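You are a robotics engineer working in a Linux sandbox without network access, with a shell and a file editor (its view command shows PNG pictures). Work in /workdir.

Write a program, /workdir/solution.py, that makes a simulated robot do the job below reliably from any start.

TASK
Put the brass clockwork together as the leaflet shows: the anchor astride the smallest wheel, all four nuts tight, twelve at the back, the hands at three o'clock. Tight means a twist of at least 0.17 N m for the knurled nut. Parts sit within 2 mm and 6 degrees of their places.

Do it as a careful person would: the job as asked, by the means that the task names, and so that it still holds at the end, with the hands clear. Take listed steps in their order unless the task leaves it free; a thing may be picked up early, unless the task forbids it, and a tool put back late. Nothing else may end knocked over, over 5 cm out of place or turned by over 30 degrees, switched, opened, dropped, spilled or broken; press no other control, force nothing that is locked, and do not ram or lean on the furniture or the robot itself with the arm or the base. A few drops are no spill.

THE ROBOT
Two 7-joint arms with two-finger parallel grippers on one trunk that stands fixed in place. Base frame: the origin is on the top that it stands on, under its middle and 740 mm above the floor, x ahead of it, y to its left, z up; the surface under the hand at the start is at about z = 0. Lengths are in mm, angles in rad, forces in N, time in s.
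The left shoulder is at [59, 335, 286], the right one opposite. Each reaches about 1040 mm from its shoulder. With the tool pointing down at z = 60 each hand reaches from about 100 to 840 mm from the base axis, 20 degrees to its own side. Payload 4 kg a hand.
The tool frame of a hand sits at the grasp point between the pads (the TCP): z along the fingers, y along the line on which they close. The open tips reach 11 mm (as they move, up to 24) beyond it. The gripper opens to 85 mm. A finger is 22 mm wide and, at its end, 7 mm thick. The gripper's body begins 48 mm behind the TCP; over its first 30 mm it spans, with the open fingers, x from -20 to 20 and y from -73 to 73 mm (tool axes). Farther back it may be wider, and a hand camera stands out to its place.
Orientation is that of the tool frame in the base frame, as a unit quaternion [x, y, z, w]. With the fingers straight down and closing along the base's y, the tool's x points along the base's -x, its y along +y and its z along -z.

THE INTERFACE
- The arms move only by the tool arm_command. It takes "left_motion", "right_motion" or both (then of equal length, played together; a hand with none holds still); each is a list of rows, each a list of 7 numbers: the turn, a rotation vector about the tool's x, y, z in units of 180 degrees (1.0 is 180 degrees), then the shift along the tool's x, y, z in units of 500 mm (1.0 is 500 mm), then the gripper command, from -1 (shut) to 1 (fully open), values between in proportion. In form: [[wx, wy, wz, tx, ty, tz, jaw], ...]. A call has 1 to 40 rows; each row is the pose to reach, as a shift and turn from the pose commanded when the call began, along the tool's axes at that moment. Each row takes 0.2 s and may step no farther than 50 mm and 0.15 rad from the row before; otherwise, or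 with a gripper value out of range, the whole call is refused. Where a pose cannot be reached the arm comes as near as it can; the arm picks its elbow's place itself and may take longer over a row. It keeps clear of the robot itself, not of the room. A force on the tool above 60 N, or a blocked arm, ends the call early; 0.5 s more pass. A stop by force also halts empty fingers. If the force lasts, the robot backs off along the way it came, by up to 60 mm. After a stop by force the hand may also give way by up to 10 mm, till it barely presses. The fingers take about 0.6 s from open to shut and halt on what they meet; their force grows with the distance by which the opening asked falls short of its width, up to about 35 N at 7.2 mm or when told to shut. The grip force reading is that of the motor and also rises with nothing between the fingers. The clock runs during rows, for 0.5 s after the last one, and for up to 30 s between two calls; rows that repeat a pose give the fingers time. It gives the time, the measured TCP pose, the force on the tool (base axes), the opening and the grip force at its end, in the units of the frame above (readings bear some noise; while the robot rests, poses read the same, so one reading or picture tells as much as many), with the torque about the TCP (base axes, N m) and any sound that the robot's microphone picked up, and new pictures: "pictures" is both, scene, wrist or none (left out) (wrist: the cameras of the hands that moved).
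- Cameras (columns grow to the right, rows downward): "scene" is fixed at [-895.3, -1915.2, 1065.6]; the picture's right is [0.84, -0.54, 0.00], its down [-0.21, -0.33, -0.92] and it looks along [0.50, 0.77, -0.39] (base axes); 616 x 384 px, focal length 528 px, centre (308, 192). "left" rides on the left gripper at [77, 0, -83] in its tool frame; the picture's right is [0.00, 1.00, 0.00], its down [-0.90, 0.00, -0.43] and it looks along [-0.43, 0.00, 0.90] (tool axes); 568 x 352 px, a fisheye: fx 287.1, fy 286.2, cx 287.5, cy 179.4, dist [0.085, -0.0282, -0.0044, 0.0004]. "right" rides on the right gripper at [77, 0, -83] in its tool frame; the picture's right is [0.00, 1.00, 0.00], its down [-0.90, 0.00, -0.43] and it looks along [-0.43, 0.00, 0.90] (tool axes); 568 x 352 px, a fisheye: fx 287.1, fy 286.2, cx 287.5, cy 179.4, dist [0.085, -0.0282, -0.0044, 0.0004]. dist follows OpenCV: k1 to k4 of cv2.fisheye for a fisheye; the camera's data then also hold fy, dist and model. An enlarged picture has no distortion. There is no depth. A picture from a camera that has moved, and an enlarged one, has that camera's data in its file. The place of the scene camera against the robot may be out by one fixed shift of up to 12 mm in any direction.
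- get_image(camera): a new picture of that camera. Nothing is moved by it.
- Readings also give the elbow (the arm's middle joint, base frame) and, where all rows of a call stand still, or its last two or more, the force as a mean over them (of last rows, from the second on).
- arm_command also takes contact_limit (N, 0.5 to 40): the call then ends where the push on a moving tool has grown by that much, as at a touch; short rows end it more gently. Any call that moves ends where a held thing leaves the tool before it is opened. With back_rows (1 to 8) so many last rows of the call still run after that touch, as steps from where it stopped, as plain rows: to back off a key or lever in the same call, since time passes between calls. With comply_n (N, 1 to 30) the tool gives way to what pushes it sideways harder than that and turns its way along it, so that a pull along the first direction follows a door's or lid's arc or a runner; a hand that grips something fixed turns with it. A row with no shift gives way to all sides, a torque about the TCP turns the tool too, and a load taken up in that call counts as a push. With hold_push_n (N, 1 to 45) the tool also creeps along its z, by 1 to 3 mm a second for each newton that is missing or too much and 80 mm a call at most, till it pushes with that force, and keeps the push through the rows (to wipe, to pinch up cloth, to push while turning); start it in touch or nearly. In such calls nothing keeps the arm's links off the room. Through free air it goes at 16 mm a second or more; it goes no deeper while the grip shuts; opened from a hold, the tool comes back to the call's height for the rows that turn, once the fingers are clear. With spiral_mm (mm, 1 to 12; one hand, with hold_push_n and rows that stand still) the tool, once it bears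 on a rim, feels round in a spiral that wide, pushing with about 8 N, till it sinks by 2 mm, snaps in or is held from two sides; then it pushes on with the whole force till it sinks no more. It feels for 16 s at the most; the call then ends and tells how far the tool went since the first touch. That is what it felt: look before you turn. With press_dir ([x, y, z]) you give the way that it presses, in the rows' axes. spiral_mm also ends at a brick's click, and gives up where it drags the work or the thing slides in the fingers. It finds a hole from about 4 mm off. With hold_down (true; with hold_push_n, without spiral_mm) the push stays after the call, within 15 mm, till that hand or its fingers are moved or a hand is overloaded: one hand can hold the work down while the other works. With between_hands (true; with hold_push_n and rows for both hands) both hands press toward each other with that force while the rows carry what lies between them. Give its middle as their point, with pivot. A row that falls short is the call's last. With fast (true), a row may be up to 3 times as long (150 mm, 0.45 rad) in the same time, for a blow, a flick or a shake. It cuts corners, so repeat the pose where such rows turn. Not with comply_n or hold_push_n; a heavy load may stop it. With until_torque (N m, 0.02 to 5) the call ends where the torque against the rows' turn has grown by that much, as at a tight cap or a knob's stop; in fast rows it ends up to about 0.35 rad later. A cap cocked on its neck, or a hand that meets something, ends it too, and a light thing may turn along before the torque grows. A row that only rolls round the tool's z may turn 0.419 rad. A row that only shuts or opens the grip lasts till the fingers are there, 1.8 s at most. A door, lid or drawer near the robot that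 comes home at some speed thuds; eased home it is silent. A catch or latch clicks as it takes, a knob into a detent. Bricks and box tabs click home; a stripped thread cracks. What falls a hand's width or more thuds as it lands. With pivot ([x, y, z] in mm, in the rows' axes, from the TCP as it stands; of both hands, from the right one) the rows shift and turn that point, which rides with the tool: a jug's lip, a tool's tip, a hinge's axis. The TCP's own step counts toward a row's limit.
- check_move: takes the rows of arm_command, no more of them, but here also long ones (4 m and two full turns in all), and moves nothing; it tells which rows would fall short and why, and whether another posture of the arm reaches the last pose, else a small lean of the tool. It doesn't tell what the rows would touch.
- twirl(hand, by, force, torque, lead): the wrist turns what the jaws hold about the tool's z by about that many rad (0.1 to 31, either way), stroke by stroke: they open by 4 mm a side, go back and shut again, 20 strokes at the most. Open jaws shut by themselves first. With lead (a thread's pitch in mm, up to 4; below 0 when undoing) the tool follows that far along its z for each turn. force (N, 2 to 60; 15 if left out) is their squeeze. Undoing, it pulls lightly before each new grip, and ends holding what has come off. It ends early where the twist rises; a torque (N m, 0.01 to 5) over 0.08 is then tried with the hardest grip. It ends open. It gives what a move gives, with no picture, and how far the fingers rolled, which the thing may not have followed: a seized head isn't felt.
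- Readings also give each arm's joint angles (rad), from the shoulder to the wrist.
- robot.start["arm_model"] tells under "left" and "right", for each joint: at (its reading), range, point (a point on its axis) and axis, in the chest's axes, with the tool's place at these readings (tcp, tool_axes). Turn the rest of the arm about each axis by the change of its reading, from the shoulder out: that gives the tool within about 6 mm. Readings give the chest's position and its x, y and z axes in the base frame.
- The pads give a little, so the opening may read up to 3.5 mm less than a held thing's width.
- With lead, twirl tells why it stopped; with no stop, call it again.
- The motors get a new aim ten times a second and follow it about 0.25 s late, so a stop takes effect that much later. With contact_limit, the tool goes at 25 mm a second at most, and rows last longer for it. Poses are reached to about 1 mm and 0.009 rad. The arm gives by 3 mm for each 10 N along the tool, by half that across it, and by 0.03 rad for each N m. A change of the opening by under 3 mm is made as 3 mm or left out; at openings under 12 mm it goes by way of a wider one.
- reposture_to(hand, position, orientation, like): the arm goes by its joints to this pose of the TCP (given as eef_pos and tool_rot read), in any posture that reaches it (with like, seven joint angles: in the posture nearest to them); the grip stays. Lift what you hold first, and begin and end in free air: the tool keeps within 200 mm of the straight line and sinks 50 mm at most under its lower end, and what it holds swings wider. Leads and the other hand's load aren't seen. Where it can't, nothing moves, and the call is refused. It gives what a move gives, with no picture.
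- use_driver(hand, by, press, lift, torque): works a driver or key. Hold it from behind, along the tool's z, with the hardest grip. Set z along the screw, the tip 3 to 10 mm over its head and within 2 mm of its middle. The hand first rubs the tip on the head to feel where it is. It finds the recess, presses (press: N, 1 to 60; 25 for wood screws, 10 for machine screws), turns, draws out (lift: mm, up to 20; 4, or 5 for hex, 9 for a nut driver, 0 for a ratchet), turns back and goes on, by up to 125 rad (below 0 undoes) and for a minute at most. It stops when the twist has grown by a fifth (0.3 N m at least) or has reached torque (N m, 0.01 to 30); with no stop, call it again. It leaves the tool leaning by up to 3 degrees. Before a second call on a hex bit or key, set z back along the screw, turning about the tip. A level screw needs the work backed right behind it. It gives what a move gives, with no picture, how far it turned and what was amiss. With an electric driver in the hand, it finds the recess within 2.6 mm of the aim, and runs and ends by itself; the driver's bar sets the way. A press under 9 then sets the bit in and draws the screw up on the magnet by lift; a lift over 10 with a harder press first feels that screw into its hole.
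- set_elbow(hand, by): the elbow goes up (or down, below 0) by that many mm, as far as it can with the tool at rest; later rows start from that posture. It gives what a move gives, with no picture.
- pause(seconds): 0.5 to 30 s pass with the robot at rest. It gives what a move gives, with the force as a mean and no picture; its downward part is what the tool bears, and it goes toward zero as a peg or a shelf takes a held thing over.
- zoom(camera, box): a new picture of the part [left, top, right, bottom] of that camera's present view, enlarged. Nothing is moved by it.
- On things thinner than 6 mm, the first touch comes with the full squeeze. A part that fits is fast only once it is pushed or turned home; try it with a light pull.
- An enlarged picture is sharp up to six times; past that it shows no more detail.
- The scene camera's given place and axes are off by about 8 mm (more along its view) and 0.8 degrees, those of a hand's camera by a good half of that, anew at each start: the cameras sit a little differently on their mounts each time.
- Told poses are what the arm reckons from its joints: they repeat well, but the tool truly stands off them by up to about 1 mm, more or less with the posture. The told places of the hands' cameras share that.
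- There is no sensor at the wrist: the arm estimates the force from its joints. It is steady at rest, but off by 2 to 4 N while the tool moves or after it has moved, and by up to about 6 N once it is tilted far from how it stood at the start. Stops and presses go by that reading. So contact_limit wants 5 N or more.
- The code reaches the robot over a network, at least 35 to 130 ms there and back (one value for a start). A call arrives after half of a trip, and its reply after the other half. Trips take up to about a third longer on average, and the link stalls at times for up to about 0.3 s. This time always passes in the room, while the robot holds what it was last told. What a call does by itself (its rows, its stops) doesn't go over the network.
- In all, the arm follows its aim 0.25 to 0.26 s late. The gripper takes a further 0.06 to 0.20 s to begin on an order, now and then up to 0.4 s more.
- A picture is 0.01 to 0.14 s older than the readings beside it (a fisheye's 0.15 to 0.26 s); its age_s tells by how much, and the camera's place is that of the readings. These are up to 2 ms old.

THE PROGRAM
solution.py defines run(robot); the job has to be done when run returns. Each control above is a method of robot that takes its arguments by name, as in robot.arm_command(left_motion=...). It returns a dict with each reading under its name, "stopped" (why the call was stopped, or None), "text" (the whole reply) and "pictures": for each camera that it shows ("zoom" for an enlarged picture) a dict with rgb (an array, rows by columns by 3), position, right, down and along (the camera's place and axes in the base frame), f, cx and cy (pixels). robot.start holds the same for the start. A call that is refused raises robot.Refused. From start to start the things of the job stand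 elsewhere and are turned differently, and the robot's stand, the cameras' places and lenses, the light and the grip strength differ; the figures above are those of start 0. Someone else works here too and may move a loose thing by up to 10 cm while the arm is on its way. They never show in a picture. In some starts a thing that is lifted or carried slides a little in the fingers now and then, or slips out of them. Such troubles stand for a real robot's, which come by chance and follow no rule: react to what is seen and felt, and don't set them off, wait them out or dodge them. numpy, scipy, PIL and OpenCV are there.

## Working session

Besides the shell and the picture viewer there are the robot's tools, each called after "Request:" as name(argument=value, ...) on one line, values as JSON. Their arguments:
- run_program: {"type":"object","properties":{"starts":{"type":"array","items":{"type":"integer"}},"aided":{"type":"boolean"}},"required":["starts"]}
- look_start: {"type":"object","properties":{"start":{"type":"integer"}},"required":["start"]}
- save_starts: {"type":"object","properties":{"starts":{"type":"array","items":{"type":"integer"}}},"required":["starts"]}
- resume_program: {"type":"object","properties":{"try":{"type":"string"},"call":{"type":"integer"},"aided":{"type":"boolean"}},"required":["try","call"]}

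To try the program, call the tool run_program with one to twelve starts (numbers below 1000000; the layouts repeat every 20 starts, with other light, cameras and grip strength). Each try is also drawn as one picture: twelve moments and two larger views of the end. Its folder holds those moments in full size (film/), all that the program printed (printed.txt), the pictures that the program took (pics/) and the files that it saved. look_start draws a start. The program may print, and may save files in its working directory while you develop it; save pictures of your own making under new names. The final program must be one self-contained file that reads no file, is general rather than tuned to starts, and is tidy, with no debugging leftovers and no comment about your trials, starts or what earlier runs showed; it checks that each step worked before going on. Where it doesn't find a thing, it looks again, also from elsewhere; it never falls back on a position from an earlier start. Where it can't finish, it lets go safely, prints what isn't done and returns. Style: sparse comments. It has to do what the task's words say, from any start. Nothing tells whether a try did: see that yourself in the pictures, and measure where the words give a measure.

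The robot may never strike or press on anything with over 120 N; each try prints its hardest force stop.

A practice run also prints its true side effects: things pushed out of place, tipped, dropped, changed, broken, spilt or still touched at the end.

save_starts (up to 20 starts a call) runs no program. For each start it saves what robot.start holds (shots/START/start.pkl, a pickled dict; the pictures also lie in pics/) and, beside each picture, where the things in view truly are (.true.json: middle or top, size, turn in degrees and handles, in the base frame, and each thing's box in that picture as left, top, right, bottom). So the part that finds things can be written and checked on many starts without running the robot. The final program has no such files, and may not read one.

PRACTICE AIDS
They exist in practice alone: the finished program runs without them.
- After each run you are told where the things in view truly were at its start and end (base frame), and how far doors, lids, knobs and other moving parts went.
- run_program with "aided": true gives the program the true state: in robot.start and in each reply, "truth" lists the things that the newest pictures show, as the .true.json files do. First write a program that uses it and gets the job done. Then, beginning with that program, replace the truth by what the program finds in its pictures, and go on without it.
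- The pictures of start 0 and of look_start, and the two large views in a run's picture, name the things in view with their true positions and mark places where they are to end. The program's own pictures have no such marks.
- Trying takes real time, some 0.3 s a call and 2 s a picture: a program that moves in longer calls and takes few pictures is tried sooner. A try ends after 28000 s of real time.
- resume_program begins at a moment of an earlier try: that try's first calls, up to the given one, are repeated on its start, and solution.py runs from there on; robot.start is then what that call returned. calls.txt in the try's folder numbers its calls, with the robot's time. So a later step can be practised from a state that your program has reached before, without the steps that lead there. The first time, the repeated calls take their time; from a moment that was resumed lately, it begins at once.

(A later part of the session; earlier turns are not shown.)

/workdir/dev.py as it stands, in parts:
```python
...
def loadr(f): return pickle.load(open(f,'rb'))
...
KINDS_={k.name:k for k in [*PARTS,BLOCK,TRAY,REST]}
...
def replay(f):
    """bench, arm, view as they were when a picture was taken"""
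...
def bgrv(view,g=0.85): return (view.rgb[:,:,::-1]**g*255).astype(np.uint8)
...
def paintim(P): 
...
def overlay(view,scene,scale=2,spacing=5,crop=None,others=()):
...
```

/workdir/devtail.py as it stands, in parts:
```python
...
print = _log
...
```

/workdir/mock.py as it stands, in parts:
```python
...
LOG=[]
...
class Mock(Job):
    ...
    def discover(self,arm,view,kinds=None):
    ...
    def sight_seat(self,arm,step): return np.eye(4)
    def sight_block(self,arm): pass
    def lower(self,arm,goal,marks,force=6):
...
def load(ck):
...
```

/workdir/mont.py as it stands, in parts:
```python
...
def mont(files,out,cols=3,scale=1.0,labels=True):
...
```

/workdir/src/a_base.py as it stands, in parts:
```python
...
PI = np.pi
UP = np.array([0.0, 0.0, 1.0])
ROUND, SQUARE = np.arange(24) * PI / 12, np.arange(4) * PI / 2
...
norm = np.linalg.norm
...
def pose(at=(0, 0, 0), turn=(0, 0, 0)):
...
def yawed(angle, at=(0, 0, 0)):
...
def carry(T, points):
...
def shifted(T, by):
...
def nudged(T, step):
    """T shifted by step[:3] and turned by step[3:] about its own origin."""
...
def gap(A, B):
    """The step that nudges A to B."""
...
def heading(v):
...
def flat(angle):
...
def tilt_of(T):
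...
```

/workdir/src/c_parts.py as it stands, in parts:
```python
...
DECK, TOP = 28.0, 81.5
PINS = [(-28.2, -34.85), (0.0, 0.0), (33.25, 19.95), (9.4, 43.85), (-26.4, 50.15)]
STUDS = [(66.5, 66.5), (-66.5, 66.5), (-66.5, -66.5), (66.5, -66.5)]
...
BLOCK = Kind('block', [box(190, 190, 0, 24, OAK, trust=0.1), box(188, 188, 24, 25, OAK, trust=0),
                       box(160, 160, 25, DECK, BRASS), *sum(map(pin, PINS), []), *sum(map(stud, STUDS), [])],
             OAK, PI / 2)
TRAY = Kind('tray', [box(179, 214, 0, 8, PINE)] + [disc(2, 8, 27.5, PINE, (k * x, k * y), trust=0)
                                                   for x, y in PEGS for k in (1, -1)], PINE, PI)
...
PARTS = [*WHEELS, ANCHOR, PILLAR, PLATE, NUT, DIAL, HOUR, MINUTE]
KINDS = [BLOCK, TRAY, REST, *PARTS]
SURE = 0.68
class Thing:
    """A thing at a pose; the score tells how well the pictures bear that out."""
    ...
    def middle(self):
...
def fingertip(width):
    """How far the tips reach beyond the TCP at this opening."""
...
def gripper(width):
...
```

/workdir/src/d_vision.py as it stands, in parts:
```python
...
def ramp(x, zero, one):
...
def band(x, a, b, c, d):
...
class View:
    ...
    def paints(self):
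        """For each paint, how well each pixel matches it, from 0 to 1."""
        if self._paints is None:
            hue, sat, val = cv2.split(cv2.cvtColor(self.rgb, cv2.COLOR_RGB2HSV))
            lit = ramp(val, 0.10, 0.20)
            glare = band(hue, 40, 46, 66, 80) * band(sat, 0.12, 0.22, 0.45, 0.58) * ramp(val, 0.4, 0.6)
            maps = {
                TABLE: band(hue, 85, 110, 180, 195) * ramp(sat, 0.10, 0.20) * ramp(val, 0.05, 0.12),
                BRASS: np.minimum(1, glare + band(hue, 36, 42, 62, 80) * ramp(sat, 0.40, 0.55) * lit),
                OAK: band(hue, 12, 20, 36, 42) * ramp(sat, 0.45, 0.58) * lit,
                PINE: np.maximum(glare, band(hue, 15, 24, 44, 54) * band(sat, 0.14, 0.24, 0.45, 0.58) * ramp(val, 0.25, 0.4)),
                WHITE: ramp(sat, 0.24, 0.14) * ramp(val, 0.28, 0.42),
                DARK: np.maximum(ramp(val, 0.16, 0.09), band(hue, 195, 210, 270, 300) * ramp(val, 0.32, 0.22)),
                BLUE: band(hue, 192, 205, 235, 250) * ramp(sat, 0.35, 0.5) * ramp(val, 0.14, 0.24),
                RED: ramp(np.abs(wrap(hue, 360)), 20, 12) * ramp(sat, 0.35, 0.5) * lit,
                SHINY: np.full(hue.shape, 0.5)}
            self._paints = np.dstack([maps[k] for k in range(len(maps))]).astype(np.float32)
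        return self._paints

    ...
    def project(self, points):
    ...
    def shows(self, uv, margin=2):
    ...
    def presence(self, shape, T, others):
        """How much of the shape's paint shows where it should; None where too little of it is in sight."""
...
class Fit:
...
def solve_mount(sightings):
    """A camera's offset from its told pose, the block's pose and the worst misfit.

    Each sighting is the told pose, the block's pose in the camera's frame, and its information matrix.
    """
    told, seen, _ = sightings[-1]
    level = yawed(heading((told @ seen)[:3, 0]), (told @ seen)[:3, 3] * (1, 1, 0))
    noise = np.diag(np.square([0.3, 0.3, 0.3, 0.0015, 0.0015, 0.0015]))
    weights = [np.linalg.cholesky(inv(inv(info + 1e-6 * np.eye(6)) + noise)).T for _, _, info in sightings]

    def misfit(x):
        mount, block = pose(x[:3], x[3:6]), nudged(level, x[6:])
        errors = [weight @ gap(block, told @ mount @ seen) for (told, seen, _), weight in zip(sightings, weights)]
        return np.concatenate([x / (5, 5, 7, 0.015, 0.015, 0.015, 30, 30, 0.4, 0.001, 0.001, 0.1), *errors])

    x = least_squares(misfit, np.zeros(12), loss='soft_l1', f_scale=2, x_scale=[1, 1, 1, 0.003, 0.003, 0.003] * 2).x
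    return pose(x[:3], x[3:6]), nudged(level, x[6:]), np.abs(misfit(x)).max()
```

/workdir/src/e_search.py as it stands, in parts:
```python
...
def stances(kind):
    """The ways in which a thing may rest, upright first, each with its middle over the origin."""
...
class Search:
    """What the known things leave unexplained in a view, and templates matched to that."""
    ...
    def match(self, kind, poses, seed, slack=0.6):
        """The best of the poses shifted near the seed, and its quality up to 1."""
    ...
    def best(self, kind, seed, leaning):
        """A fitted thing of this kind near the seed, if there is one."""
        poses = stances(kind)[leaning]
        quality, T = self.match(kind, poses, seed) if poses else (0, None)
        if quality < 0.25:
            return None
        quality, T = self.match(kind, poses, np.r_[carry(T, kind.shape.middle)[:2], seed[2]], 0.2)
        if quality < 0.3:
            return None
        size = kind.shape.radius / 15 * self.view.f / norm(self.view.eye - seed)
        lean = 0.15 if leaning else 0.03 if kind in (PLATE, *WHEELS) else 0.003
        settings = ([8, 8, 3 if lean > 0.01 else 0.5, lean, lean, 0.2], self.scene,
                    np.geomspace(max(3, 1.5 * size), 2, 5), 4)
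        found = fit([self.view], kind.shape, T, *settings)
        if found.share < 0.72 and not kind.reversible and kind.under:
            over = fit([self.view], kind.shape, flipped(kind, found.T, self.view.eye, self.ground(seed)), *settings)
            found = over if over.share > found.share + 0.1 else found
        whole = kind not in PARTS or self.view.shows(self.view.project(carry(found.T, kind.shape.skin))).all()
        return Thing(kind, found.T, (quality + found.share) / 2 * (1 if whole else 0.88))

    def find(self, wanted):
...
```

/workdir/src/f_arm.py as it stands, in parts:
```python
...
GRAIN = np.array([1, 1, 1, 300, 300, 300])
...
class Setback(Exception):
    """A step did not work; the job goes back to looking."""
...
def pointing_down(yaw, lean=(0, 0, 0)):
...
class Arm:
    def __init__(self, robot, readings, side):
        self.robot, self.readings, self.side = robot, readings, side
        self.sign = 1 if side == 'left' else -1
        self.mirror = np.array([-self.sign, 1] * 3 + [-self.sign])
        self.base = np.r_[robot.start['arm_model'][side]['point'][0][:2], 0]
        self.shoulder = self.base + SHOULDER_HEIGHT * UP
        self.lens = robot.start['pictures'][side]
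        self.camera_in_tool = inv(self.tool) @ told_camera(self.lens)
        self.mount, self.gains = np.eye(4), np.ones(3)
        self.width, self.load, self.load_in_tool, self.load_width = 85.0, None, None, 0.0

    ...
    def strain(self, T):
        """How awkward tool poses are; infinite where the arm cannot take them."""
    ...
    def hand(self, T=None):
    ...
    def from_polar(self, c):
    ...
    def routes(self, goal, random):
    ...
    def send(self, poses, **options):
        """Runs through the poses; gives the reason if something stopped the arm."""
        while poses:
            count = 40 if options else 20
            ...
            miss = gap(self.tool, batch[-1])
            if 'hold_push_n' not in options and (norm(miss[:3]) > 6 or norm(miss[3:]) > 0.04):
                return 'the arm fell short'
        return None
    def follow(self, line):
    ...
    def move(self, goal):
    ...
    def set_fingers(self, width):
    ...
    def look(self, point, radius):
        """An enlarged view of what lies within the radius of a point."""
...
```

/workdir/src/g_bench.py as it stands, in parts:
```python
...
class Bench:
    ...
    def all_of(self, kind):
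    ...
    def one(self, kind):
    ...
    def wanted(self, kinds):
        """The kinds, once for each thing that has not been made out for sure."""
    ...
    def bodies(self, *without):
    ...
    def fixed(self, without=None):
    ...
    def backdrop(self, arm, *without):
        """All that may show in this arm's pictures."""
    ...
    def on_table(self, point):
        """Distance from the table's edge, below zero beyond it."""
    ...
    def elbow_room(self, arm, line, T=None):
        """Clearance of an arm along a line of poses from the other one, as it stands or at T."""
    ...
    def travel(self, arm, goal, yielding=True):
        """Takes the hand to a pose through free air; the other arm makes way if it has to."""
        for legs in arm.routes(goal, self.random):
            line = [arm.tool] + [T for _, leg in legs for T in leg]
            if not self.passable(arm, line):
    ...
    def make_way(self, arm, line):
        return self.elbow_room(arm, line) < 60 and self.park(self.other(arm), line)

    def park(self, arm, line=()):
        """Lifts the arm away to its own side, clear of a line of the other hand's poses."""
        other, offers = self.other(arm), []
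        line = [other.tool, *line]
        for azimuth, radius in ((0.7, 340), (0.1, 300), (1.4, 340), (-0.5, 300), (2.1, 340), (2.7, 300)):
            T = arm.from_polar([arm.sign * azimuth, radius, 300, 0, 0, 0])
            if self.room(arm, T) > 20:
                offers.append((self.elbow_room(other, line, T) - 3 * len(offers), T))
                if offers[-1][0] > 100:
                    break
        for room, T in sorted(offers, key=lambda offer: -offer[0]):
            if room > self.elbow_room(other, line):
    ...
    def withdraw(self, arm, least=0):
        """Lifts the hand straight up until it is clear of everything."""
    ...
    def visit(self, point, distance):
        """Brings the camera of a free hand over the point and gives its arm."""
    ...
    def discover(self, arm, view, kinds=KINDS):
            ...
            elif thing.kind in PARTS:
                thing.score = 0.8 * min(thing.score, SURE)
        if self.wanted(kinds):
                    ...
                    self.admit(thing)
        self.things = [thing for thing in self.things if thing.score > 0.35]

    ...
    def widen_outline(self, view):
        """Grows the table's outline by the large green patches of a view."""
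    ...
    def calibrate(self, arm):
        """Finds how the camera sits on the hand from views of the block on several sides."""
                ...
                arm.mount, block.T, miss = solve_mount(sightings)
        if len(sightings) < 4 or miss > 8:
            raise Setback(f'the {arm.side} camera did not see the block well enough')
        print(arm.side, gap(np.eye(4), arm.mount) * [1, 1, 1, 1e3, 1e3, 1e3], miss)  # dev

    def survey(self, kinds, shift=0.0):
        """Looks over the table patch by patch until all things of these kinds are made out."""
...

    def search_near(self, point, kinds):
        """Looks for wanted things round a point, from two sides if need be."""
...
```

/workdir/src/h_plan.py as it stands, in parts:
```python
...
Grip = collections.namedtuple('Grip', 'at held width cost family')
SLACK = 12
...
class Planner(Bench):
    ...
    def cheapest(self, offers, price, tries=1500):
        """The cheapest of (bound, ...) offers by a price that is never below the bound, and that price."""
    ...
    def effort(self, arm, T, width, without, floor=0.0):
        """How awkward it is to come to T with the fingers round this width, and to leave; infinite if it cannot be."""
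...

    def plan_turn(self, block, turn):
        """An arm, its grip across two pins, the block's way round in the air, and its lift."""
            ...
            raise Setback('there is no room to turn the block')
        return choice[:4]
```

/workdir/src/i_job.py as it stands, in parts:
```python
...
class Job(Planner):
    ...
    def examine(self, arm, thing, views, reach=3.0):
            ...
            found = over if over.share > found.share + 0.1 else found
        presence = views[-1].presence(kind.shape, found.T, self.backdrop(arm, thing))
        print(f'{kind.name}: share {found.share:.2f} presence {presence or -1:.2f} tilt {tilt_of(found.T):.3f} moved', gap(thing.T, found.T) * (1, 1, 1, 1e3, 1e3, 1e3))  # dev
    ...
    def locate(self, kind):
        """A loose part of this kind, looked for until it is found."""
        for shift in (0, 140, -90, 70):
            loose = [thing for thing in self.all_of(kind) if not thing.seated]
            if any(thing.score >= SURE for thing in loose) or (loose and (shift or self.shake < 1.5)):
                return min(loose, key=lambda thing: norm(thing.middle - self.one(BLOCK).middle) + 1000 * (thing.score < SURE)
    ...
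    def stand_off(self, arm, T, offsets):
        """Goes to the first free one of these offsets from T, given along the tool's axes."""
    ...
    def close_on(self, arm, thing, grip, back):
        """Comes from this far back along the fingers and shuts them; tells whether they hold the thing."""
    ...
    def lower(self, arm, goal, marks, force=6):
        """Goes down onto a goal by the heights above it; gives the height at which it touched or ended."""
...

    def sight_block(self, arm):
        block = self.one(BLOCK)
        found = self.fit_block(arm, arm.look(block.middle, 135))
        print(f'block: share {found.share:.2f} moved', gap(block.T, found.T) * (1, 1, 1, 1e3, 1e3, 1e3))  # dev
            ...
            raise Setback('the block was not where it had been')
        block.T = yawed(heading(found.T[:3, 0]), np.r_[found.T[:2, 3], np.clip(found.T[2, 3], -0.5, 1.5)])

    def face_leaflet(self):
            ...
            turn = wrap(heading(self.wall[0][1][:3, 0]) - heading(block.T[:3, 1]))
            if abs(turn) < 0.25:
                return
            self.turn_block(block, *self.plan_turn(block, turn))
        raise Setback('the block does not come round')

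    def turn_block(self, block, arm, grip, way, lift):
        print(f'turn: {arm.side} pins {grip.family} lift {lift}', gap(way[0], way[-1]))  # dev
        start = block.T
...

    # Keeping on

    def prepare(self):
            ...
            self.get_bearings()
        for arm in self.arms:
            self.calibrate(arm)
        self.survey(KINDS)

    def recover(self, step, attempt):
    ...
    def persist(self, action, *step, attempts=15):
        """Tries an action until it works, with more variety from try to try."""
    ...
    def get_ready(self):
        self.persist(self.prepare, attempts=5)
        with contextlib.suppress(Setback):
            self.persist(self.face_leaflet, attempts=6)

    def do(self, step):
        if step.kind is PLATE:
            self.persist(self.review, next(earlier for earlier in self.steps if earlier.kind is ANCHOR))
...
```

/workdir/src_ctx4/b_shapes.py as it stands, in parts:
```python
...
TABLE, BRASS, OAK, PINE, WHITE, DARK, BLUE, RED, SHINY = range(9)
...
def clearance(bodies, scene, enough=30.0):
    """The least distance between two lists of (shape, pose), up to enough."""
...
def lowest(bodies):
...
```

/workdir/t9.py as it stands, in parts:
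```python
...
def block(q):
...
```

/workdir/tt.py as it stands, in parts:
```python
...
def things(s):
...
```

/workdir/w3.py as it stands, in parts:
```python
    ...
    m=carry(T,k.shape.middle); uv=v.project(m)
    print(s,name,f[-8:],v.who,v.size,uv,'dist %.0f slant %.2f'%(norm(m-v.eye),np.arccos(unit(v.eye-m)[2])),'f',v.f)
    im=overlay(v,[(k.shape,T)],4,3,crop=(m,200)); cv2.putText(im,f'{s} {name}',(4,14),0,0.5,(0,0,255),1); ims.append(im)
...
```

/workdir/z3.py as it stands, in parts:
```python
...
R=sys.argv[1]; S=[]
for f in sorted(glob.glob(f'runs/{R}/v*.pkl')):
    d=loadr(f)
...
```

```bash
cd /workdir && python - <<'E'
import re
def sub(f,a,b):
    s=open(f).read(); assert s.count(a)==1,(f,a,s.count(a)); open(f,'w').write(s.replace(a,b))
sub('src/f_arm.py',"norm(miss[:3]) > 6 or norm(miss[3:]) > 0.04","norm(miss[:3]) > 14 or norm(miss[3:]) > 0.06")
sub('src/f_arm.py',"self.mount, self.gains = np.eye(4), np.ones(3)","self.mount, self.gains, self.calibrated = np.eye(4), np.ones(3), False")
sub('src/d_vision.py',"np.abs(misfit(x)).max()","np.abs(misfit(x)[12:]).max()")
sub('src/g_bench.py',"""        if len(sightings) < 4 or miss > 8:
            raise Setback(f'the {arm.side} camera did not see the block well enough')
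""","""        if len(sightings) < 4 or miss > 10:
            raise Setback(f'the {arm.side} camera did not see the block well enough')
        arm.calibrated = True
""")
sub('src/i_job.py',"""        for arm in self.arms:
            self.calibrate(arm)
""","""        for arm in self.arms:
            if not arm.calibrated:
                self.calibrate(arm)
""")
sub('src/i_job.py',"self.persist(self.prepare, attempts=5)","self.persist(self.prepare, attempts=8)")
sub('src/e_search.py',"""        whole = kind not in PARTS or self.view.shows(self.view.project(carry(found.T, kind.shape.skin))).all()
        return Thing(kind, found.T, (quality + found.share) / 2 * (1 if whole else 0.88))
""","""        thing = Thing(kind, found.T, (quality + found.share) / 2)
        if kind not in PARTS:
            return thing if self.on_table(thing.middle) > 0 and (kind is not TRAY or thing.score > 0.62) else None
        if not self.view.shows(self.view.project(carry(thing.T, kind.shape.skin))).all():
            thing.score *= 0.88
        return thing
""")
sub('src/g_bench.py',"""        for legs in arm.routes(goal, self.random):
            line""","""        for legs in arm.routes(goal, self.random) if self.room(arm, goal) > 0 else ():
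            line""")
sub('src/g_bench.py',"""    def park(self, arm, line=()):
        \"\"\"Lifts the arm away to its own side, clear of a line of the other hand's poses.\"\"\"
        other, offers = self.other(arm), []
        line = [other.tool, *line]
        for azimuth, radius in ((0.7, 340), (0.1, 300), (1.4, 340), (-0.5, 300), (2.1, 340), (2.7, 300)):
            T = arm.from_polar([arm.sign * azimuth, radius, 300, 0, 0, 0])
            if self.room(arm, T) > 20:
                offers.append((self.elbow_room(other, line, T) - 3 * len(offers), T))
                if offers[-1][0] > 100:
                    break
""","""    def perches(self, arm):
        \"\"\"Free poses high up round the arm's base.\"\"\"
        poses = (arm.from_polar([arm.sign * azimuth, radius, 300, 0, 0, 0])
                 for azimuth, radius in ((0.7, 340), (0.1, 300), (1.4, 340), (-0.5, 300), (2.1, 340), (2.7, 300)))
        return (T for T in poses if self.room(arm, T) > 20)

    def park(self, arm, line):
        \"\"\"Lifts the arm away, clear of a line of the other hand's poses; tells whether it moved.\"\"\"
        other, offers = self.other(arm), []
        for T in self.perches(arm):
            offers.append((self.elbow_room(other, line, T) - 3 * len(offers), T))
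            if offers[-1][0] > 100:
                break
""")
sub('src/g_bench.py',"self.park(self.other(arm), line)","self.park(self.other(arm), [arm.tool, *line])")
sub('src/i_job.py',"""            with contextlib.suppress(Setback):
                self.withdraw(arm)
                self.travel(arm, arm.from_polar([0.5 * arm.sign, 330, 300, 0, 0, 0]))
""","""            with contextlib.suppress(Setback):
                self.withdraw(arm, 60)
                if lowest(arm.hand()) < 200:
                    self.travel(arm, next(self.perches(arm), arm.tool))
""")
s=open('src/h_plan.py').read(); i=s.index('    def plan_turn(')
s=s[:i]+'''    def turning_ways(self, block, turn):
        """Costs and free ways for the block: out to where there is room, round, and back to near its place."""
        scene = self.bodies(block) + self.fixed()
        for share, (out, angle) in itertools.product((1, 0.5), [(0, 0), *itertools.product((15, 30, 50, 75, 105), ROUND[::2])]):
            way = [nudged(block.T, np.r_[s * out * flat(angle), 0, 0, 0]) for s in (0, 0.3, 0.6)]
            way += [nudged(block.T, np.r_[out * flat(angle), 0, 0, s * share * turn]) for s in np.linspace(0, 1, 15)]
            room = clearance([(BLOCK.shape, shifted(T, 2 * UP)) for T in way[1:]], scene, 14)
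            if room < 4 or self.on_table(way[-1][:3, 3]) < 110:
                continue
            for stay in {0, min(out, 40)}:
                back = [shifted(way[-1], s * (stay - out) * flat(angle)) for s in (0.3, 0.6, 1)]
                left = clearance([(BLOCK.shape, T) for T in back], scene)
                if left > 4:
                    yield out / 50 + 6 * (1 - share) + 2 * ramp(room, 14, 4) + 2 * ramp(left, 30, 4), np.array(way + back)

    def plan_turn(self, block, turn):
        """An arm, its grip across two pins, and the block's way round."""
        pairs, offers = [], []
        for k, roll in itertools.product((0, 2, 3, 4), (PI / 2, -PI / 2)):
            across = np.r_[PINS[k], 0]
            width = norm(across) + 5.2
            T = pose(across / 2 + (DECK + 9 + fingertip(width)) * UP, pointing_down(heading(across) + roll))
            if clearance([(gripper(width + SLACK), T)], [(BLOCK.shape, np.eye(4))], 5) > 3:
                pairs.append(Grip(T, T, width, (62 - width) / 8, k))
        for cost, way in self.turning_ways(block, turn):
            tops = carry(way[-1], [(*at, TOP) for at in STUDS + PINS])
            reach = np.min([arm.strain([pose(top, pointing_down(heading(top - arm.base))) for top in tops])
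                            for arm in self.arms], axis=0)
            for arm, grip in itertools.product(self.arms, pairs):
                total = cost + 2 * min(reach.max(), 5) + grip.cost
                offers.append((total + arm.strain(way @ grip.at).max(), arm, grip, way, total))
        choice = self.cheapest(offers, lambda arm, grip, way, total: total + max(
            self.effort(arm, T @ grip.at, grip.width, [block]) for T in way[::4]))[1]
        if choice is None:
            raise Setback('there is no room to turn the block')
        return choice[:3]
'''
open('src/h_plan.py','w').write(s)
s=open('src/i_job.py').read(); i=s.index('    def turn_block('); j=s.index('    # Keeping on')
s=s[:i]+'''    def turn_block(self, block, arm, grip, way):
        """Carries the block along its way, barely off the table."""
        print(f'turn: {arm.side} pins {grip.family}', gap(way[0], way[3])[:2], gap(way[0], way[-1]))  # dev
        arm.set_fingers(grip.width + SLACK)
        self.stand_off(arm, way[0] @ grip.at, [(0, 0, -z) for z in (75, 95)])
        self.make_way(arm, list(way @ grip.at))
        self.sight_block(arm)
        if norm(gap(way[0], block.T) * GRAIN) > 12 or not self.close_on(arm, block, grip, 45):
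            raise Setback('the block is not where it was')
        line = pose(gap(way[0] @ grip.at, arm.tool)[:3] + 8 * UP) @ way @ grip.at
        try:
            arm.move(line[0])
            arm.follow([arm.tool, *line[1:]])
        finally:
            arm.load = None
            if not arm.empty:
                self.lower(arm, arm.tool, -np.arange(1, 20, 1.5), 11)
            block.T = yawed(heading(block.T[:3, 0]), np.r_[block.T[:2, 3], way[0, 2, 3]])
            arm.set_fingers(grip.width + SLACK)
            self.withdraw(arm, 60)

'''+s[j:]
open('src/i_job.py','w').write(s)
E
cat > z4.py <<'E'
from mock import *
for ck in sys.argv[1:]:
    b=load(ck); t=time.time(); LOG.clear()
    try: b.persist(b.face_leaflet,attempts=2)
    except Setback as e: pass
    print(ck,'%.0f'%(time.time()-t),[l for l in LOG if l.startswith(('turn','Set','!!'))])
E
python z4.py runs/023_start{62,66,67,68,71,74,76}/ck_S.pkl
```

```text
runs/023_start62/ck_S.pkl 1 ['turn: right pins 4 [-25.98 -15.  ] [ 0.    0.    0.    0.    0.   -3.09]']
runs/023_start66/ck_S.pkl 1 ['turn: left pins 4 [12.99  7.5 ] [ 0.   0.   0.   0.   0.  -3.1]']
runs/023_start67/ck_S.pkl 2 ['turn: right pins 4 [0. 0.] [ 0.    0.    0.    0.   -0.    0.76]', 'Setback: there is no room to turn the block', 'Setback: there is no room to turn the block']
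runs/023_start68/ck_S.pkl 1 ['turn: right pins 4 [-25.98 -15.  ] [0.   0.   0.   0.   0.   3.06]']
runs/023_start71/ck_S.pkl 1 ['Setback: there is no room to turn the block', 'Setback: there is no room to turn the block']
runs/023_start74/ck_S.pkl 2 ['turn: right pins 4 [0. 0.] [ 0.   0.   0.  -0.  -0.   1.7]']
runs/023_start76/ck_S.pkl 1 ['turn: left pins 4 [15.   25.98] [15.   25.98  0.    0.    0.    1.72]']
```

```bash
cd /workdir && cat > ed.py <<'E'
def sub(f,a,b):
    f=f if '/' in f else __import__('glob').glob(f'/workdir/src/{f}_*.py')[0]
    s=open(f).read(); assert s.count(a)==1,(f,a,s.count(a)); open(f,'w').write(s.replace(a,b))
def between(f,a,b,new):
    f=__import__('glob').glob(f'/workdir/src/{f}_*.py')[0]
    s=open(f).read(); assert s.count(a)==1,(f,a); i=s.index(a); j=s.index(b,i+1) if b else len(s); open(f,'w').write(s[:i]+new+s[j:])
E
python - <<'E'
from ed import *
between('h','    def turning_ways(','    def plan_turn(','''    def turning_ways(self, block, turn):
        """Costs, lifts and free ways for the block: out to where there is room, round, and back to near its place."""
        scene, shifts = self.bodies(block) + self.fixed(), [(0, 0), *itertools.product((15, 30, 50, 75, 105), ROUND[::2])]
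        for lift, share, (out, angle) in itertools.product((8, 22, 66), (1, 0.5), shifts):
            way = [nudged(block.T, np.r_[s * out * flat(angle), 0, 0, 0]) for s in (0, 0.3, 0.6)]
            way += [nudged(block.T, np.r_[out * flat(angle), 0, 0, s * share * turn]) for s in np.linspace(0, 1, 15)]
            room = clearance([(BLOCK.shape, shifted(T, (lift - 4) * UP)) for T in way[1:]], scene, 10)
            if room < 3 or self.on_table(way[-1][:3, 3]) < 110 or (lift > 8 and out > 75):
                continue
            for stay in {0, min(out, 40)}:
                back = [shifted(way[-1], s * (stay - out) * flat(angle)) for s in (0.3, 0.6, 1)]
                left = clearance([(BLOCK.shape, T) for T in back], scene)
                if left > 4:
                    cost = lift / 6 + out / 50 + 6 * (1 - share) + 2 * ramp(room, 10, 3) + 2 * ramp(left, 30, 4)
                    yield cost, lift, np.array(way + back)

''')
sub('h','its grip across two pins, and the block\'s way round.','its grip across two pins, the block\'s way round and its lift.')
sub('h','for cost, way in self.turning_ways(block, turn):','for cost, lift, way in self.turning_ways(block, turn):')
sub('h','arm, grip, way, total))','arm, grip, way, lift, total))')
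sub('h','lambda arm, grip, way, total:','lambda arm, grip, way, lift, total:')
sub('h','return choice[:3]','return choice[:4]')
sub('i','''grip, way):
        """Carries the block along its way, barely off the table."""''','''grip, way, lift):''')
sub('i',"pins {grip.family}'","pins {grip.family} lift {lift}'")
sub('i','[:3] + 8 * UP)','[:3] + lift * UP)')
sub('i','-np.arange(1, 20, 1.5), 11)','-np.arange(1, lift + 12, 1.5), 11)')
sub('i','''    def sight_block(self, arm):
''','''    def sight_block(self, arm):
        """Measures the bare block; tells whether it stands level."""
''')
sub('i','''np.clip(found.T[2, 3], -0.5, 1.5)])
''','''np.clip(found.T[2, 3], -3, 3)])
        return tilt_of(found.T) < 0.02
''')
sub('i','''            self.sight_block(arm)
            self.discover(arm, arm.look(block.middle, 230))''','''            level = self.sight_block(arm)
            self.discover(arm, arm.look(block.middle, 230))''')
sub('i','''            if abs(turn) < 0.25:
                return
            self.turn_block''','''            if abs(turn) < 0.25 and level:
                return
            self.turn_block''')
sub('/workdir/mock.py','def sight_block(self,arm): pass','def sight_block(self,arm): return True')
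E
python z4.py runs/023_start{62,66,67,68,71,74,76}/ck_S.pkl
```

```text
runs/023_start62/ck_S.pkl 6 ['turn: right pins 4 lift 8 [-15.   -25.98] [-15.   -25.98   0.     0.     0.    -3.09]']
runs/023_start66/ck_S.pkl 4 ['turn: left pins 4 lift 8 [0. 0.] [ 0.   0.   0.   0.   0.  -3.1]']
runs/023_start67/ck_S.pkl 6 ['turn: right pins 4 lift 8 [-12.99  -7.5 ] [-12.99  -7.5    0.     0.    -0.     0.76]', 'turn: left pins 4 lift 66 [30.  0.] [30.    0.    0.    0.    0.    0.76]']
runs/023_start68/ck_S.pkl 5 ['turn: right pins 4 lift 8 [ -7.5  -12.99] [0.   0.   0.   0.   0.   3.06]']
runs/023_start71/ck_S.pkl 5 ['turn: right pins 4 lift 22 [0. 0.] [0.   0.   0.   0.   0.   1.65]']
runs/023_start74/ck_S.pkl 6 ['turn: right pins 4 lift 8 [-50.   0.] [-40.    0.    0.   -0.   -0.    1.7]']
runs/023_start76/ck_S.pkl 4 ['turn: left pins 4 lift 8 [15.   25.98] [15.   25.98  0.    0.    0.    1.72]']
```

```bash
cd /workdir && cat > z5.py <<'E'
from mock import *
b=load('runs/023_start67/ck_S.pkl'); block=b.one(BLOCK); turn=1.52
print(block.T[:3,3])
for out,angle in [(0,0),*itertools.product((30,50,75,105),ROUND[8:17:2])]:
    way=[nudged(block.T,np.r_[out*flat(angle),0,0,s*turn]) for s in np.linspace(0,1,15)]
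    r=sorted((round(clearance([(BLOCK.shape,shifted(T,18*UP)) for T in way],[t.body],20),1),t.kind.name) for t in b.things if t is not block)[:3]
    way=[nudged(block.T,np.r_[s*out*flat(angle),0,0,0]) for s in (0.3,0.6)]
    r2=sorted((round(clearance([(BLOCK.shape,shifted(T,18*UP)) for T in way],[t.body],20),1),t.kind.name) for t in b.things if t is not block)[:1]
    print(out,round(angle,2),r,r2)
E
python z5.py
```

```text
[165.35  88.3   -0.51]
0 0 [(np.float64(-2.4), 'pillar'), (np.float64(3.5), 'third wheel'), (np.float64(12.7), 'tray')] [(20, 'centre wheel')]
30 2.09 [(np.float64(-0.6), 'third wheel'), (np.float64(9.4), 'tray'), (20, 'centre wheel')] [(np.float64(15.5), 'tray')]
30 2.62 [(np.float64(-4.5), 'third wheel'), (np.float64(9.4), 'tray'), (np.float64(17.8), 'pillar')] [(20, 'centre wheel')]
30 3.14 [(np.float64(2.7), 'third wheel'), (np.float64(6.0), 'pillar'), (np.float64(18.5), 'tray')] [(20, 'centre wheel')]
30 3.67 [(np.float64(-1.7), 'pillar'), (np.float64(14.7), 'nut'), (np.float64(15.9), 'third wheel')] [(20, 'centre wheel')]
30 4.19 [(np.float64(-1.1), 'pillar'), (np.float64(5.5), 'nut'), (np.float64(18.0), 'nut')] [(np.float64(17.8), 'pillar')]
50 2.09 [(np.float64(-4.3), 'third wheel'), (np.float64(9.3), 'tray'), (20, 'centre wheel')] [(np.float64(10.1), 'tray')]
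50 2.62 [(np.float64(-3.7), 'third wheel'), (np.float64(9.4), 'tray'), (20, 'centre wheel')] [(np.float64(19.5), 'tray')]
50 3.14 [(np.float64(3.5), 'third wheel'), (np.float64(14.5), 'pillar'), (20, 'centre wheel')] [(20, 'centre wheel')]
50 3.67 [(np.float64(-6.1), 'pillar'), (np.float64(18.5), 'nut'), (20, 'centre wheel')] [(np.float64(18.9), 'pillar')]
50 4.19 [(np.float64(-9.4), 'pillar'), (np.float64(5.5), 'nut'), (np.float64(17.4), 'pillar')] [(np.float64(7.6), 'pillar')]
75 2.09 [(np.float64(-7.9), 'third wheel'), (np.float64(-0.2), 'tray'), (20, 'centre wheel')] [(np.float64(0.1), 'third wheel')]
75 2.62 [(np.float64(-6.5), 'third wheel'), (np.float64(9.4), 'tray'), (20, 'centre wheel')] [(np.float64(16.0), 'third wheel')]
75 3.14 [(np.float64(10.5), 'third wheel'), (20, 'centre wheel'), (20, 'dial')] [(20, 'centre wheel')]
75 3.67 [(np.float64(-2.3), 'pillar'), (20, 'centre wheel'), (20, 'dial')] [(np.float64(11.8), 'pillar')]
75 4.19 [(np.float64(-11.0), 'pillar'), (np.float64(1.8), 'pillar'), (np.float64(5.6), 'nut')] [(np.float64(-5.2), 'pillar')]
105 2.09 [(np.float64(-9.1), 'third wheel'), (np.float64(-1.2), 'tray'), (20, 'centre wheel')] [(np.float64(-7.5), 'third wheel')]
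105 2.62 [(np.float64(-7.5), 'third wheel'), (np.float64(9.4), 'tray'), (20, 'centre wheel')] [(np.float64(6.6), 'third wheel')]
105 3.14 [(20, 'centre wheel'), (20, 'dial'), (20, 'escape wheel')] [(20, 'centre wheel')]
105 3.67 [(np.float64(3.7), 'pillar'), (20, 'centre wheel'), (20, 'dial')] [(np.float64(3.3), 'pillar')]
105 4.19 [(np.float64(-10.9), 'pillar'), (np.float64(-5.1), 'pillar'), (np.float64(5.6), 'nut')] [(np.float64(-11.0), 'pillar')]
```

```bash
cd /workdir && (timeout 560 python mock.py runs/023_start{62,65,66,67,68}/ck_S.pkl > /tmp/a.txt 2>&1 & timeout 560 python mock.py runs/023_start{70,71,73,74,77}/ck_S.pkl > /tmp/b.txt 2>&1; wait); cat /tmp/a.txt /tmp/b.txt | cut -c1-150 | head -70
```

```text
## runs/023_start62/ck_S.pkl done cpu 34 sim 628 relays 1
     turn: right pins 4 lift 8 [-15.   -25.98] [-15.   -25.98   0.     0.     0.    -3.09]
## runs/023_start65/ck_S.pkl done cpu 20 sim 529 relays 0
## runs/023_start66/ck_S.pkl FAILED pillar cpu 237 sim 433 relays 1
    == 16 turn: left pins 4 lift 8 [0. 0.] [ 0.   0.   0.   0.   0.  -3.1]
    == 8 Setback: no free way for the left arm
    == 8 Viewpoint given up: no free way for the left arm
    == 8 Viewpoint given up: no free way for the left arm
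    == 8 Viewpoint given up: no free way for the left arm
    == 8 Viewpoint given up: no free way for the left arm
    == 8 Viewpoint given up: no free way for the left arm
    == 8 Viewpoint given up: no free way for the left arm
    == 8 Viewpoint given up: no free way for the left arm
    == 8 Viewpoint given up: no free way for the left arm
    == 8 Viewpoint given up: no free way for the left arm
    == 8 Viewpoint given up: no free way for the left arm
    == 8 Viewpoint given up: no free way for the left arm
    == 8 Viewpoint given up: no free way for the left arm
    == 8 Viewpoint given up: no free way for the left arm
    == 8 Viewpoint given up: no free way for the left arm
    == 8 Viewpoint given up: no free way for the left arm
    == 8 Viewpoint given up: no free way for the left arm
## runs/023_start67/ck_S.pkl Traceback (most recent call last):
  File "/workdir/mock.py", line 81, in play
    quiet('==',n); b.persist(b.assemble,step,attempts=8)
                   ~~~~~~~~~^^^^^^^^^^^^^^^^^^^^^^^^^^^^
  File "/workdir/src/i_job.py", line 435, in persist
    return action(*step)
  File "/workdir/src/i_job.py", line 301, in assemble
    arm = next((arm for arm in self.arms if arm.load), None) or self.fetch(step)
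                                                                ~~~~~~~~~~^^^^^^
  File "/workdir/src/i_job.py", line 183, in fetch
    thing = self.locate(step.kind)
  File "/workdir/src/i_job.py", line 72, in locate
    self.survey([kind], shift)
    ~~~~~~~~~~~^^^^^^^^^^^^^^^
  File "/workdir/src/g_bench.py", line 266, in survey
    self.widen_outline(view)
    ~~~~~~~~~~~~~~~~~~^^^^^^
  File "/workdir/src/g_bench.py", line 190, in widen_outline
    green = ((view.paints[..., TABLE] > 0.8) & view.downward).astype(np.uint8)
              ^^^^^^^^^^^
AttributeError: 'NoneType' object has no attribute 'paints'
 cpu 10 sim 211 relays 0
    == 8 turn: right pins 4 lift 8 [-12.99  -7.5 ] [-12.99  -7.5    0.     0.    -0.     0.76]
    == 8 turn: left pins 4 lift 66 [30.  0.] [30.    0.    0.    0.    0.    0.76]
## runs/023_start68/ck_S.pkl FAILED third wheel cpu 79 sim 135 relays 0
    == 4 turn: right pins 4 lift 8 [ -7.5  -12.99] [0.   0.   0.   0.   0.   3.06]
    == 2 Setback: no free way for the left arm
## runs/023_start70/ck_S.pkl Traceback (most recent call last):
  File "/workdir/mock.py", line 81, in play
    quiet('==',n); b.persist(b.assemble,step,attempts=8)
                   ~~~~~~~~~^^^^^^^^^^^^^^^^^^^^^^^^^^^^
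  File "/workdir/src/i_job.py", line 435, in persist
    return action(*step)
  File "/workdir/src/i_job.py", line 301, in assemble
    arm = next((arm for arm in self.arms if arm.load), None) or self.fetch(step)
                                                                ~~~~~~~~~~^^^^^^
  File "/workdir/src/i_job.py", line 183, in fetch
    thing = self.locate(step.kind)
  File "/workdir/src/i_job.py", line 72, in locate
    self.survey([kind], shift)
    ~~~~~~~~~~~^^^^^^^^^^^^^^^
  File "/workdir/src/g_bench.py", line 266, in survey
    self.widen_outline(view)
    ~~~~~~~~~~~~~~~~~~^^^^^^
  File "/workdir/src/g_bench.py", line 190, in widen_outline
    green = ((view.paints[..., TABLE] > 0.8) & view.downward).astype(np.uint8)
              ^^^^^^^^^^^
AttributeError: 'NoneType' object has no attribute 'paints'
```

```bash
cd /workdir && python - <<'E'
from mock import *
for ck in sorted(glob.glob('runs/023*/ck_S.pkl')):
    b=load(ck); print(ck,[k.name for k in b.wanted(KINDS)])
for s in (7,10,11,13,17):
    print(s,[(t['name'],t['centre'],t['tilt']) for t in tt.things(s) if t['name'] in ('anchor','minute hand','hour hand')])
E
ls runs/023_start67 | tr '\n' ' '; head -c 1500 runs/023_start67/printed.txt
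```

```text
runs/023_start62/ck_S.pkl []
runs/023_start65/ck_S.pkl []
runs/023_start66/ck_S.pkl ['rest', 'hour hand']
runs/023_start67/ck_S.pkl ['anchor']
runs/023_start68/ck_S.pkl []
runs/023_start70/ck_S.pkl ['minute hand']
runs/023_start71/ck_S.pkl []
runs/023_start73/ck_S.pkl []
runs/023_start74/ck_S.pkl []
runs/023_start76/ck_S.pkl []
runs/023_start77/ck_S.pkl ['third wheel']
7 [('anchor', [187.0, 481.0, 11.0], 90), ('hour hand', [480.0, 234.0, 5.0], 0), ('minute hand', [447.0, 338.0, 5.0], 0)]
10 [('anchor', [242.0, 423.0, 25.0], 0), ('hour hand', [456.0, 214.0, 5.0], 0), ('minute hand', [469.0, 294.0, 5.0], 0)]
11 [('anchor', [136.0, 408.0, 25.0], 0), ('hour hand', [500.0, 151.0, 5.0], 0), ('minute hand', [533.0, 205.0, 5.0], 0)]
13 [('anchor', [163.0, 423.0, 25.0], 0), ('hour hand', [454.0, 219.0, 5.0], 0), ('minute hand', [509.0, 374.0, 5.0], 0)]
17 [('anchor', [850.0, 194.0, 33.0], 0), ('hour hand', [646.0, -134.0, 5.0], 0), ('minute hand', [760.0, -186.0, 5.0], 0)]
calls.txt ck_0.pkl ck_S.pkl film film.png log.txt pics printed.txt solution.py v001.pkl v002.pkl v003.pkl v004.pkl v005.pkl v006.pkl v007.pkl v008.pkl v009.pkl v010.pkl v011.pkl v012.pkl v013.pkl v014.pkl v015.pkl v016.pkl v017.pkl v018.pkl v019.pkl v020.pkl v021.pkl v022.pkl v023.pkl v024.pkl v025.pkl v026.pkl v027.pkl v028.pkl v029.pkl v030.pkl v031.pkl v032.pkl v033.pkl v034.pkl v035.pkl v036.pkl ALL DONE
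```

```bash
cd /workdir && cat > z6.py <<'E'
from dev import *
ims=[]
for R,L,name in (('023_start66',6,'hour hand'),('023_start67',7,'anchor'),('023_start70',10,'minute hand'),('023_start77',17,'third wheel')):
    p=np.array([t['centre'] for t in tt.things(L) if t['name']==name][0],float); K=KINDS_[name]
    for f in sorted(glob.glob(f'runs/{R}/v*.pkl')):
        d=loadr(f)
        if d['who']!='survey': continue
        b,arm,v=replay(f); uv=v.project(p)
        if not v.shows(uv,10): continue
        b.widen_outline(v)
        s=Search(v,b.backdrop(arm,*[t for t in b.things if t.score<SURE]),b.ground,b.on_table)
        seeds=[x for x in s.seeds(K) if norm(x-p)<50]; r=[]
        for x in seeds:
            for l in (False,True):
                if stances(K)[l]:
                    t=s.best(K,x,l); r.append((l,round(float(s.match(K,stances(K)[l],x)[0]),2),None if t is None else (round(float(t.score),2),t.middle.round())))
        print(R,f[-8:],name,p,'dist %.0f'%norm(v.eye-p),'px/mm %.2f'%(v.f/norm(v.eye-p)),r,[(t.kind.name,round(float(t.score),2)) for t in b.things if norm(t.middle-p)<40])
        im=cv2.getRectSubPix(bgrv(v),(140,140),tuple(map(float,uv))); pm=cv2.getRectSubPix(paintim(v.paints),(140,140),tuple(map(float,uv)))
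        im=cv2.resize(np.vstack([im,pm]),None,fx=1.5,fy=1.5); cv2.putText(im,R[-2:]+f[-7:-4],(2,14),0,0.5,(0,0,255),1); ims.append(im)
mont(ims,'v/a.png',7)
E
python z6.py
```

```text
023_start66 v022.pkl hour hand [ 693. -152.    5.] dist 434 px/mm 0.96 [(False, 0.31, None)] []
023_start67 v018.pkl anchor [187. 481.  11.] dist 414 px/mm 1.00 [(False, 0.18, None), (True, 0.48, (0.62, array([187., 483.,  20.])))] []
023_start67 v022.pkl anchor [187. 481.  11.] dist 520 px/mm 0.79 [(False, 0.17, None), (True, 0.42, (0.5, array([194., 482.,   9.])))] [('anchor', 0.62)]
023_start70 v018.pkl minute hand [469. 294.   5.] dist 447 px/mm 0.92 [(False, 0.32, (0.27, array([502., 267.,   5.])))] []
023_start70 v022.pkl minute hand [469. 294.   5.] dist 466 px/mm 0.88 [(False, 0.36, (0.29, array([501., 264.,   5.])))] []
023_start77 v018.pkl third wheel [742.  59.  33.] dist 409 px/mm 1.01 [] []
```

View /workdir/v/a.png

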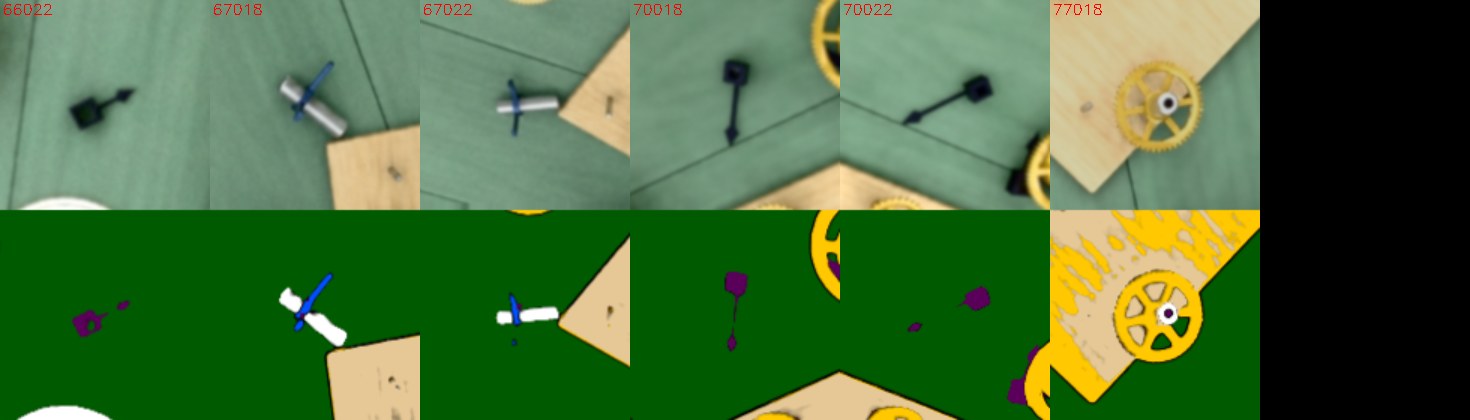

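```bash
cd /workdir && python - <<'E'
from ed import *
sub('d','''            maps = {
                TABLE: band(hue, 85, 110, 180, 195) * ramp(sat, 0.10, 0.20) * ramp(val, 0.05, 0.12),''','''            around = cv2.morphologyEx(val, cv2.MORPH_CLOSE, np.ones((int(24 * self.f / max(100, self.eye[2])),) * 2))
            black = np.maximum(ramp(val / np.clip(around, 0.01, 0.55), 0.62, 0.45), ramp(val, 0.14, 0.08))
            maps = {
                TABLE: band(hue, 85, 110, 180, 195) * ramp(sat, 0.10, 0.20) * (1 - black),''')
sub('d','DARK: np.maximum(ramp(val, 0.16, 0.09), band','DARK: np.maximum(black, band')
sub('g','thing.score = 0.8 * min(thing.score, SURE)','thing.score = max(0.4, 0.8 * min(thing.score, SURE))')
sub('g','if thing.score > 0.35]','if thing.score]')
between('g','    def survey(','    def search_near(','''    def survey(self, kinds, scale=1.0):
        """Looks over the table patch by patch until all things of these kinds are made out."""
        spots = [np.array([x, y, 0]) for x in np.arange(130, 900, 315 * scale) for y in np.arange(-560, 620, 350 * scale)]
        spots = [spot for spot in spots if self.on_table(spot) > -60]
        spots.sort(key=lambda spot: (norm(spot - self.one(BLOCK).middle) > 420, spot[1] < 0, spot[0]))
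        for spot in spots:
            if not self.wanted(kinds):
                return
            with contextlib.suppress(Setback):
                arm = self.visit(spot + self.random.normal(0, 20 * self.shake, 3) * (1, 1, 0), 430 * scale)
                view = arm.look(spot, 265 * scale)
                self.widen_outline(view)
                self.discover(arm, view)

''')
sub('i','''        for shift in (0, 140, -90, 70):''','''        for again, scale in enumerate((0.8, 0.62, 1)):''')
sub('i','(loose and (shift or self.shake < 1.5))','(loose and (again or self.shake < 1.5))')
sub('i','self.survey([kind], shift)','self.survey([kind], scale)')
E
(python y1.py 023_start66 023_start67 023_start62 023_start65 023_start68 > /tmp/a.txt & python y1.py 023_start70 023_start77 023_start76 023_start71 023_start74 023_start73 > /tmp/b.txt; wait); cat /tmp/a.txt /tmp/b.txt
```

```text
023_start66 cpu 25 missing ['rest']
023_start67 cpu 28 missing ['anchor']
023_start62 cpu 17 missing []
  great wheel   [419.7  91.9  29.6] tilt 16 score 0.72
  centre wheel  [389.3 280.6  24. ] tilt 37 score 0.68
023_start65 cpu 50 missing ['rest', 'great wheel', 'centre wheel', 'escape wheel', 'anchor']
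  escape wheel  [101.5 218.5  25. ] tilt 0 score 0.67
  great wheel   [411.6 207.4  32.5] tilt 1 score 0.65
  anchor        [248.2 370.9  33. ] tilt 0 score 0.63
  centre wheel  [345.6 381.7  32.9] tilt 1 score 0.58
023_start68 cpu 36 missing ['third wheel', 'front plate']
  third wheel   [209.5 181.   16.2] tilt 62 score 0.65
  front plate   [ 382.  -255.    24.9] tilt 2 score 0.57
023_start70 cpu 38 missing ['great wheel', 'anchor', 'hour hand']
  great wheel   [468.8 189.1  22.7] tilt 1 score 0.54
  anchor        [238.3 422.8  25. ] tilt 0 score 0.64
  hour hand     [454.  213.3   5. ] tilt 0 score 0.56
023_start77 cpu 27 missing ['anchor']
023_start76 cpu 40 missing ['third wheel']
  third wheel   [248.8 -53.   32.8] tilt 0 score 0.54
023_start71 cpu 15 missing []
023_start74 cpu 28 missing []
  escape wheel  [167.3 312.8  15.6] tilt 66 score 0.69
023_start73 cpu 28 missing ['rest']
```

```bash
cd /workdir && cat > z7.py <<'E'
from dev import *
ims=[]
for R,L,name in (('023_start67',7,'anchor'),('023_start77',17,'anchor')):
    p=np.array([t['centre'] for t in tt.things(L) if t['name']==name][0],float); K=KINDS_[name]; things=None
    for f in sorted(glob.glob(f'runs/{R}/v*.pkl')):
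        d=loadr(f)
        if d['who']!='survey': continue
        b,arm,v=replay(f); uv=v.project(p)
        if things is not None: b.things=things
        a=b.one(K); pr=a and v.presence(*a.body,b.backdrop(arm,a))
        b.widen_outline(v); b.discover(arm,v); things=b.things; a=b.one(K)
        if not v.shows(uv,10): continue
        s=Search(v,b.backdrop(arm,*b.all_of(K)),b.ground,b.on_table)
        seeds=[x for x in s.seeds(K) if norm(x-p)<50]; r=[]
        for x in seeds:
            for l in (False,True):
                t=s.best(K,x,l); r.append((l,round(float(s.match(K,stances(K)[l],x)[0]),2),None if t is None else (round(float(t.score),2),t.middle.round(),round(tilt_of(t.T),2))))
        print(R,f[-8:],p,'presence',pr,r,a and (a.middle.round(),a.score))
        im=cv2.getRectSubPix(overlay(v,[a.body] if a else [],3,3),(300,300),tuple(map(float,uv*3))); pm=cv2.resize(cv2.getRectSubPix(paintim(v.paints),(100,100),tuple(map(float,uv))),None,fx=3,fy=3)
        im=np.vstack([im,pm]); cv2.putText(im,R[-2:]+f[-7:-4],(2,14),0,0.5,(0,0,255),1); ims.append(im)
mont(ims,'v/a.png',7)
E
python z7.py
```

```text
023_start67 v018.pkl [187. 481.  11.] presence None [(False, 0.18, None), (True, 0.48, (0.62, array([187., 483.,  20.]), np.float64(1.67)))] (array([187., 483.,  20.]), np.float64(0.6247014870329382))
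023_start67 v022.pkl [187. 481.  11.] presence 0.074889325 [(False, 0.17, None), (True, 0.42, (0.5, array([194., 482.,   9.]), np.float64(1.22)))] None
023_start77 v018.pkl [850. 194.  33.] presence None [(False, 0.31, None), (True, 0.48, (0.41, array([839., 200.,  19.]), np.float64(1.16)))] None
```

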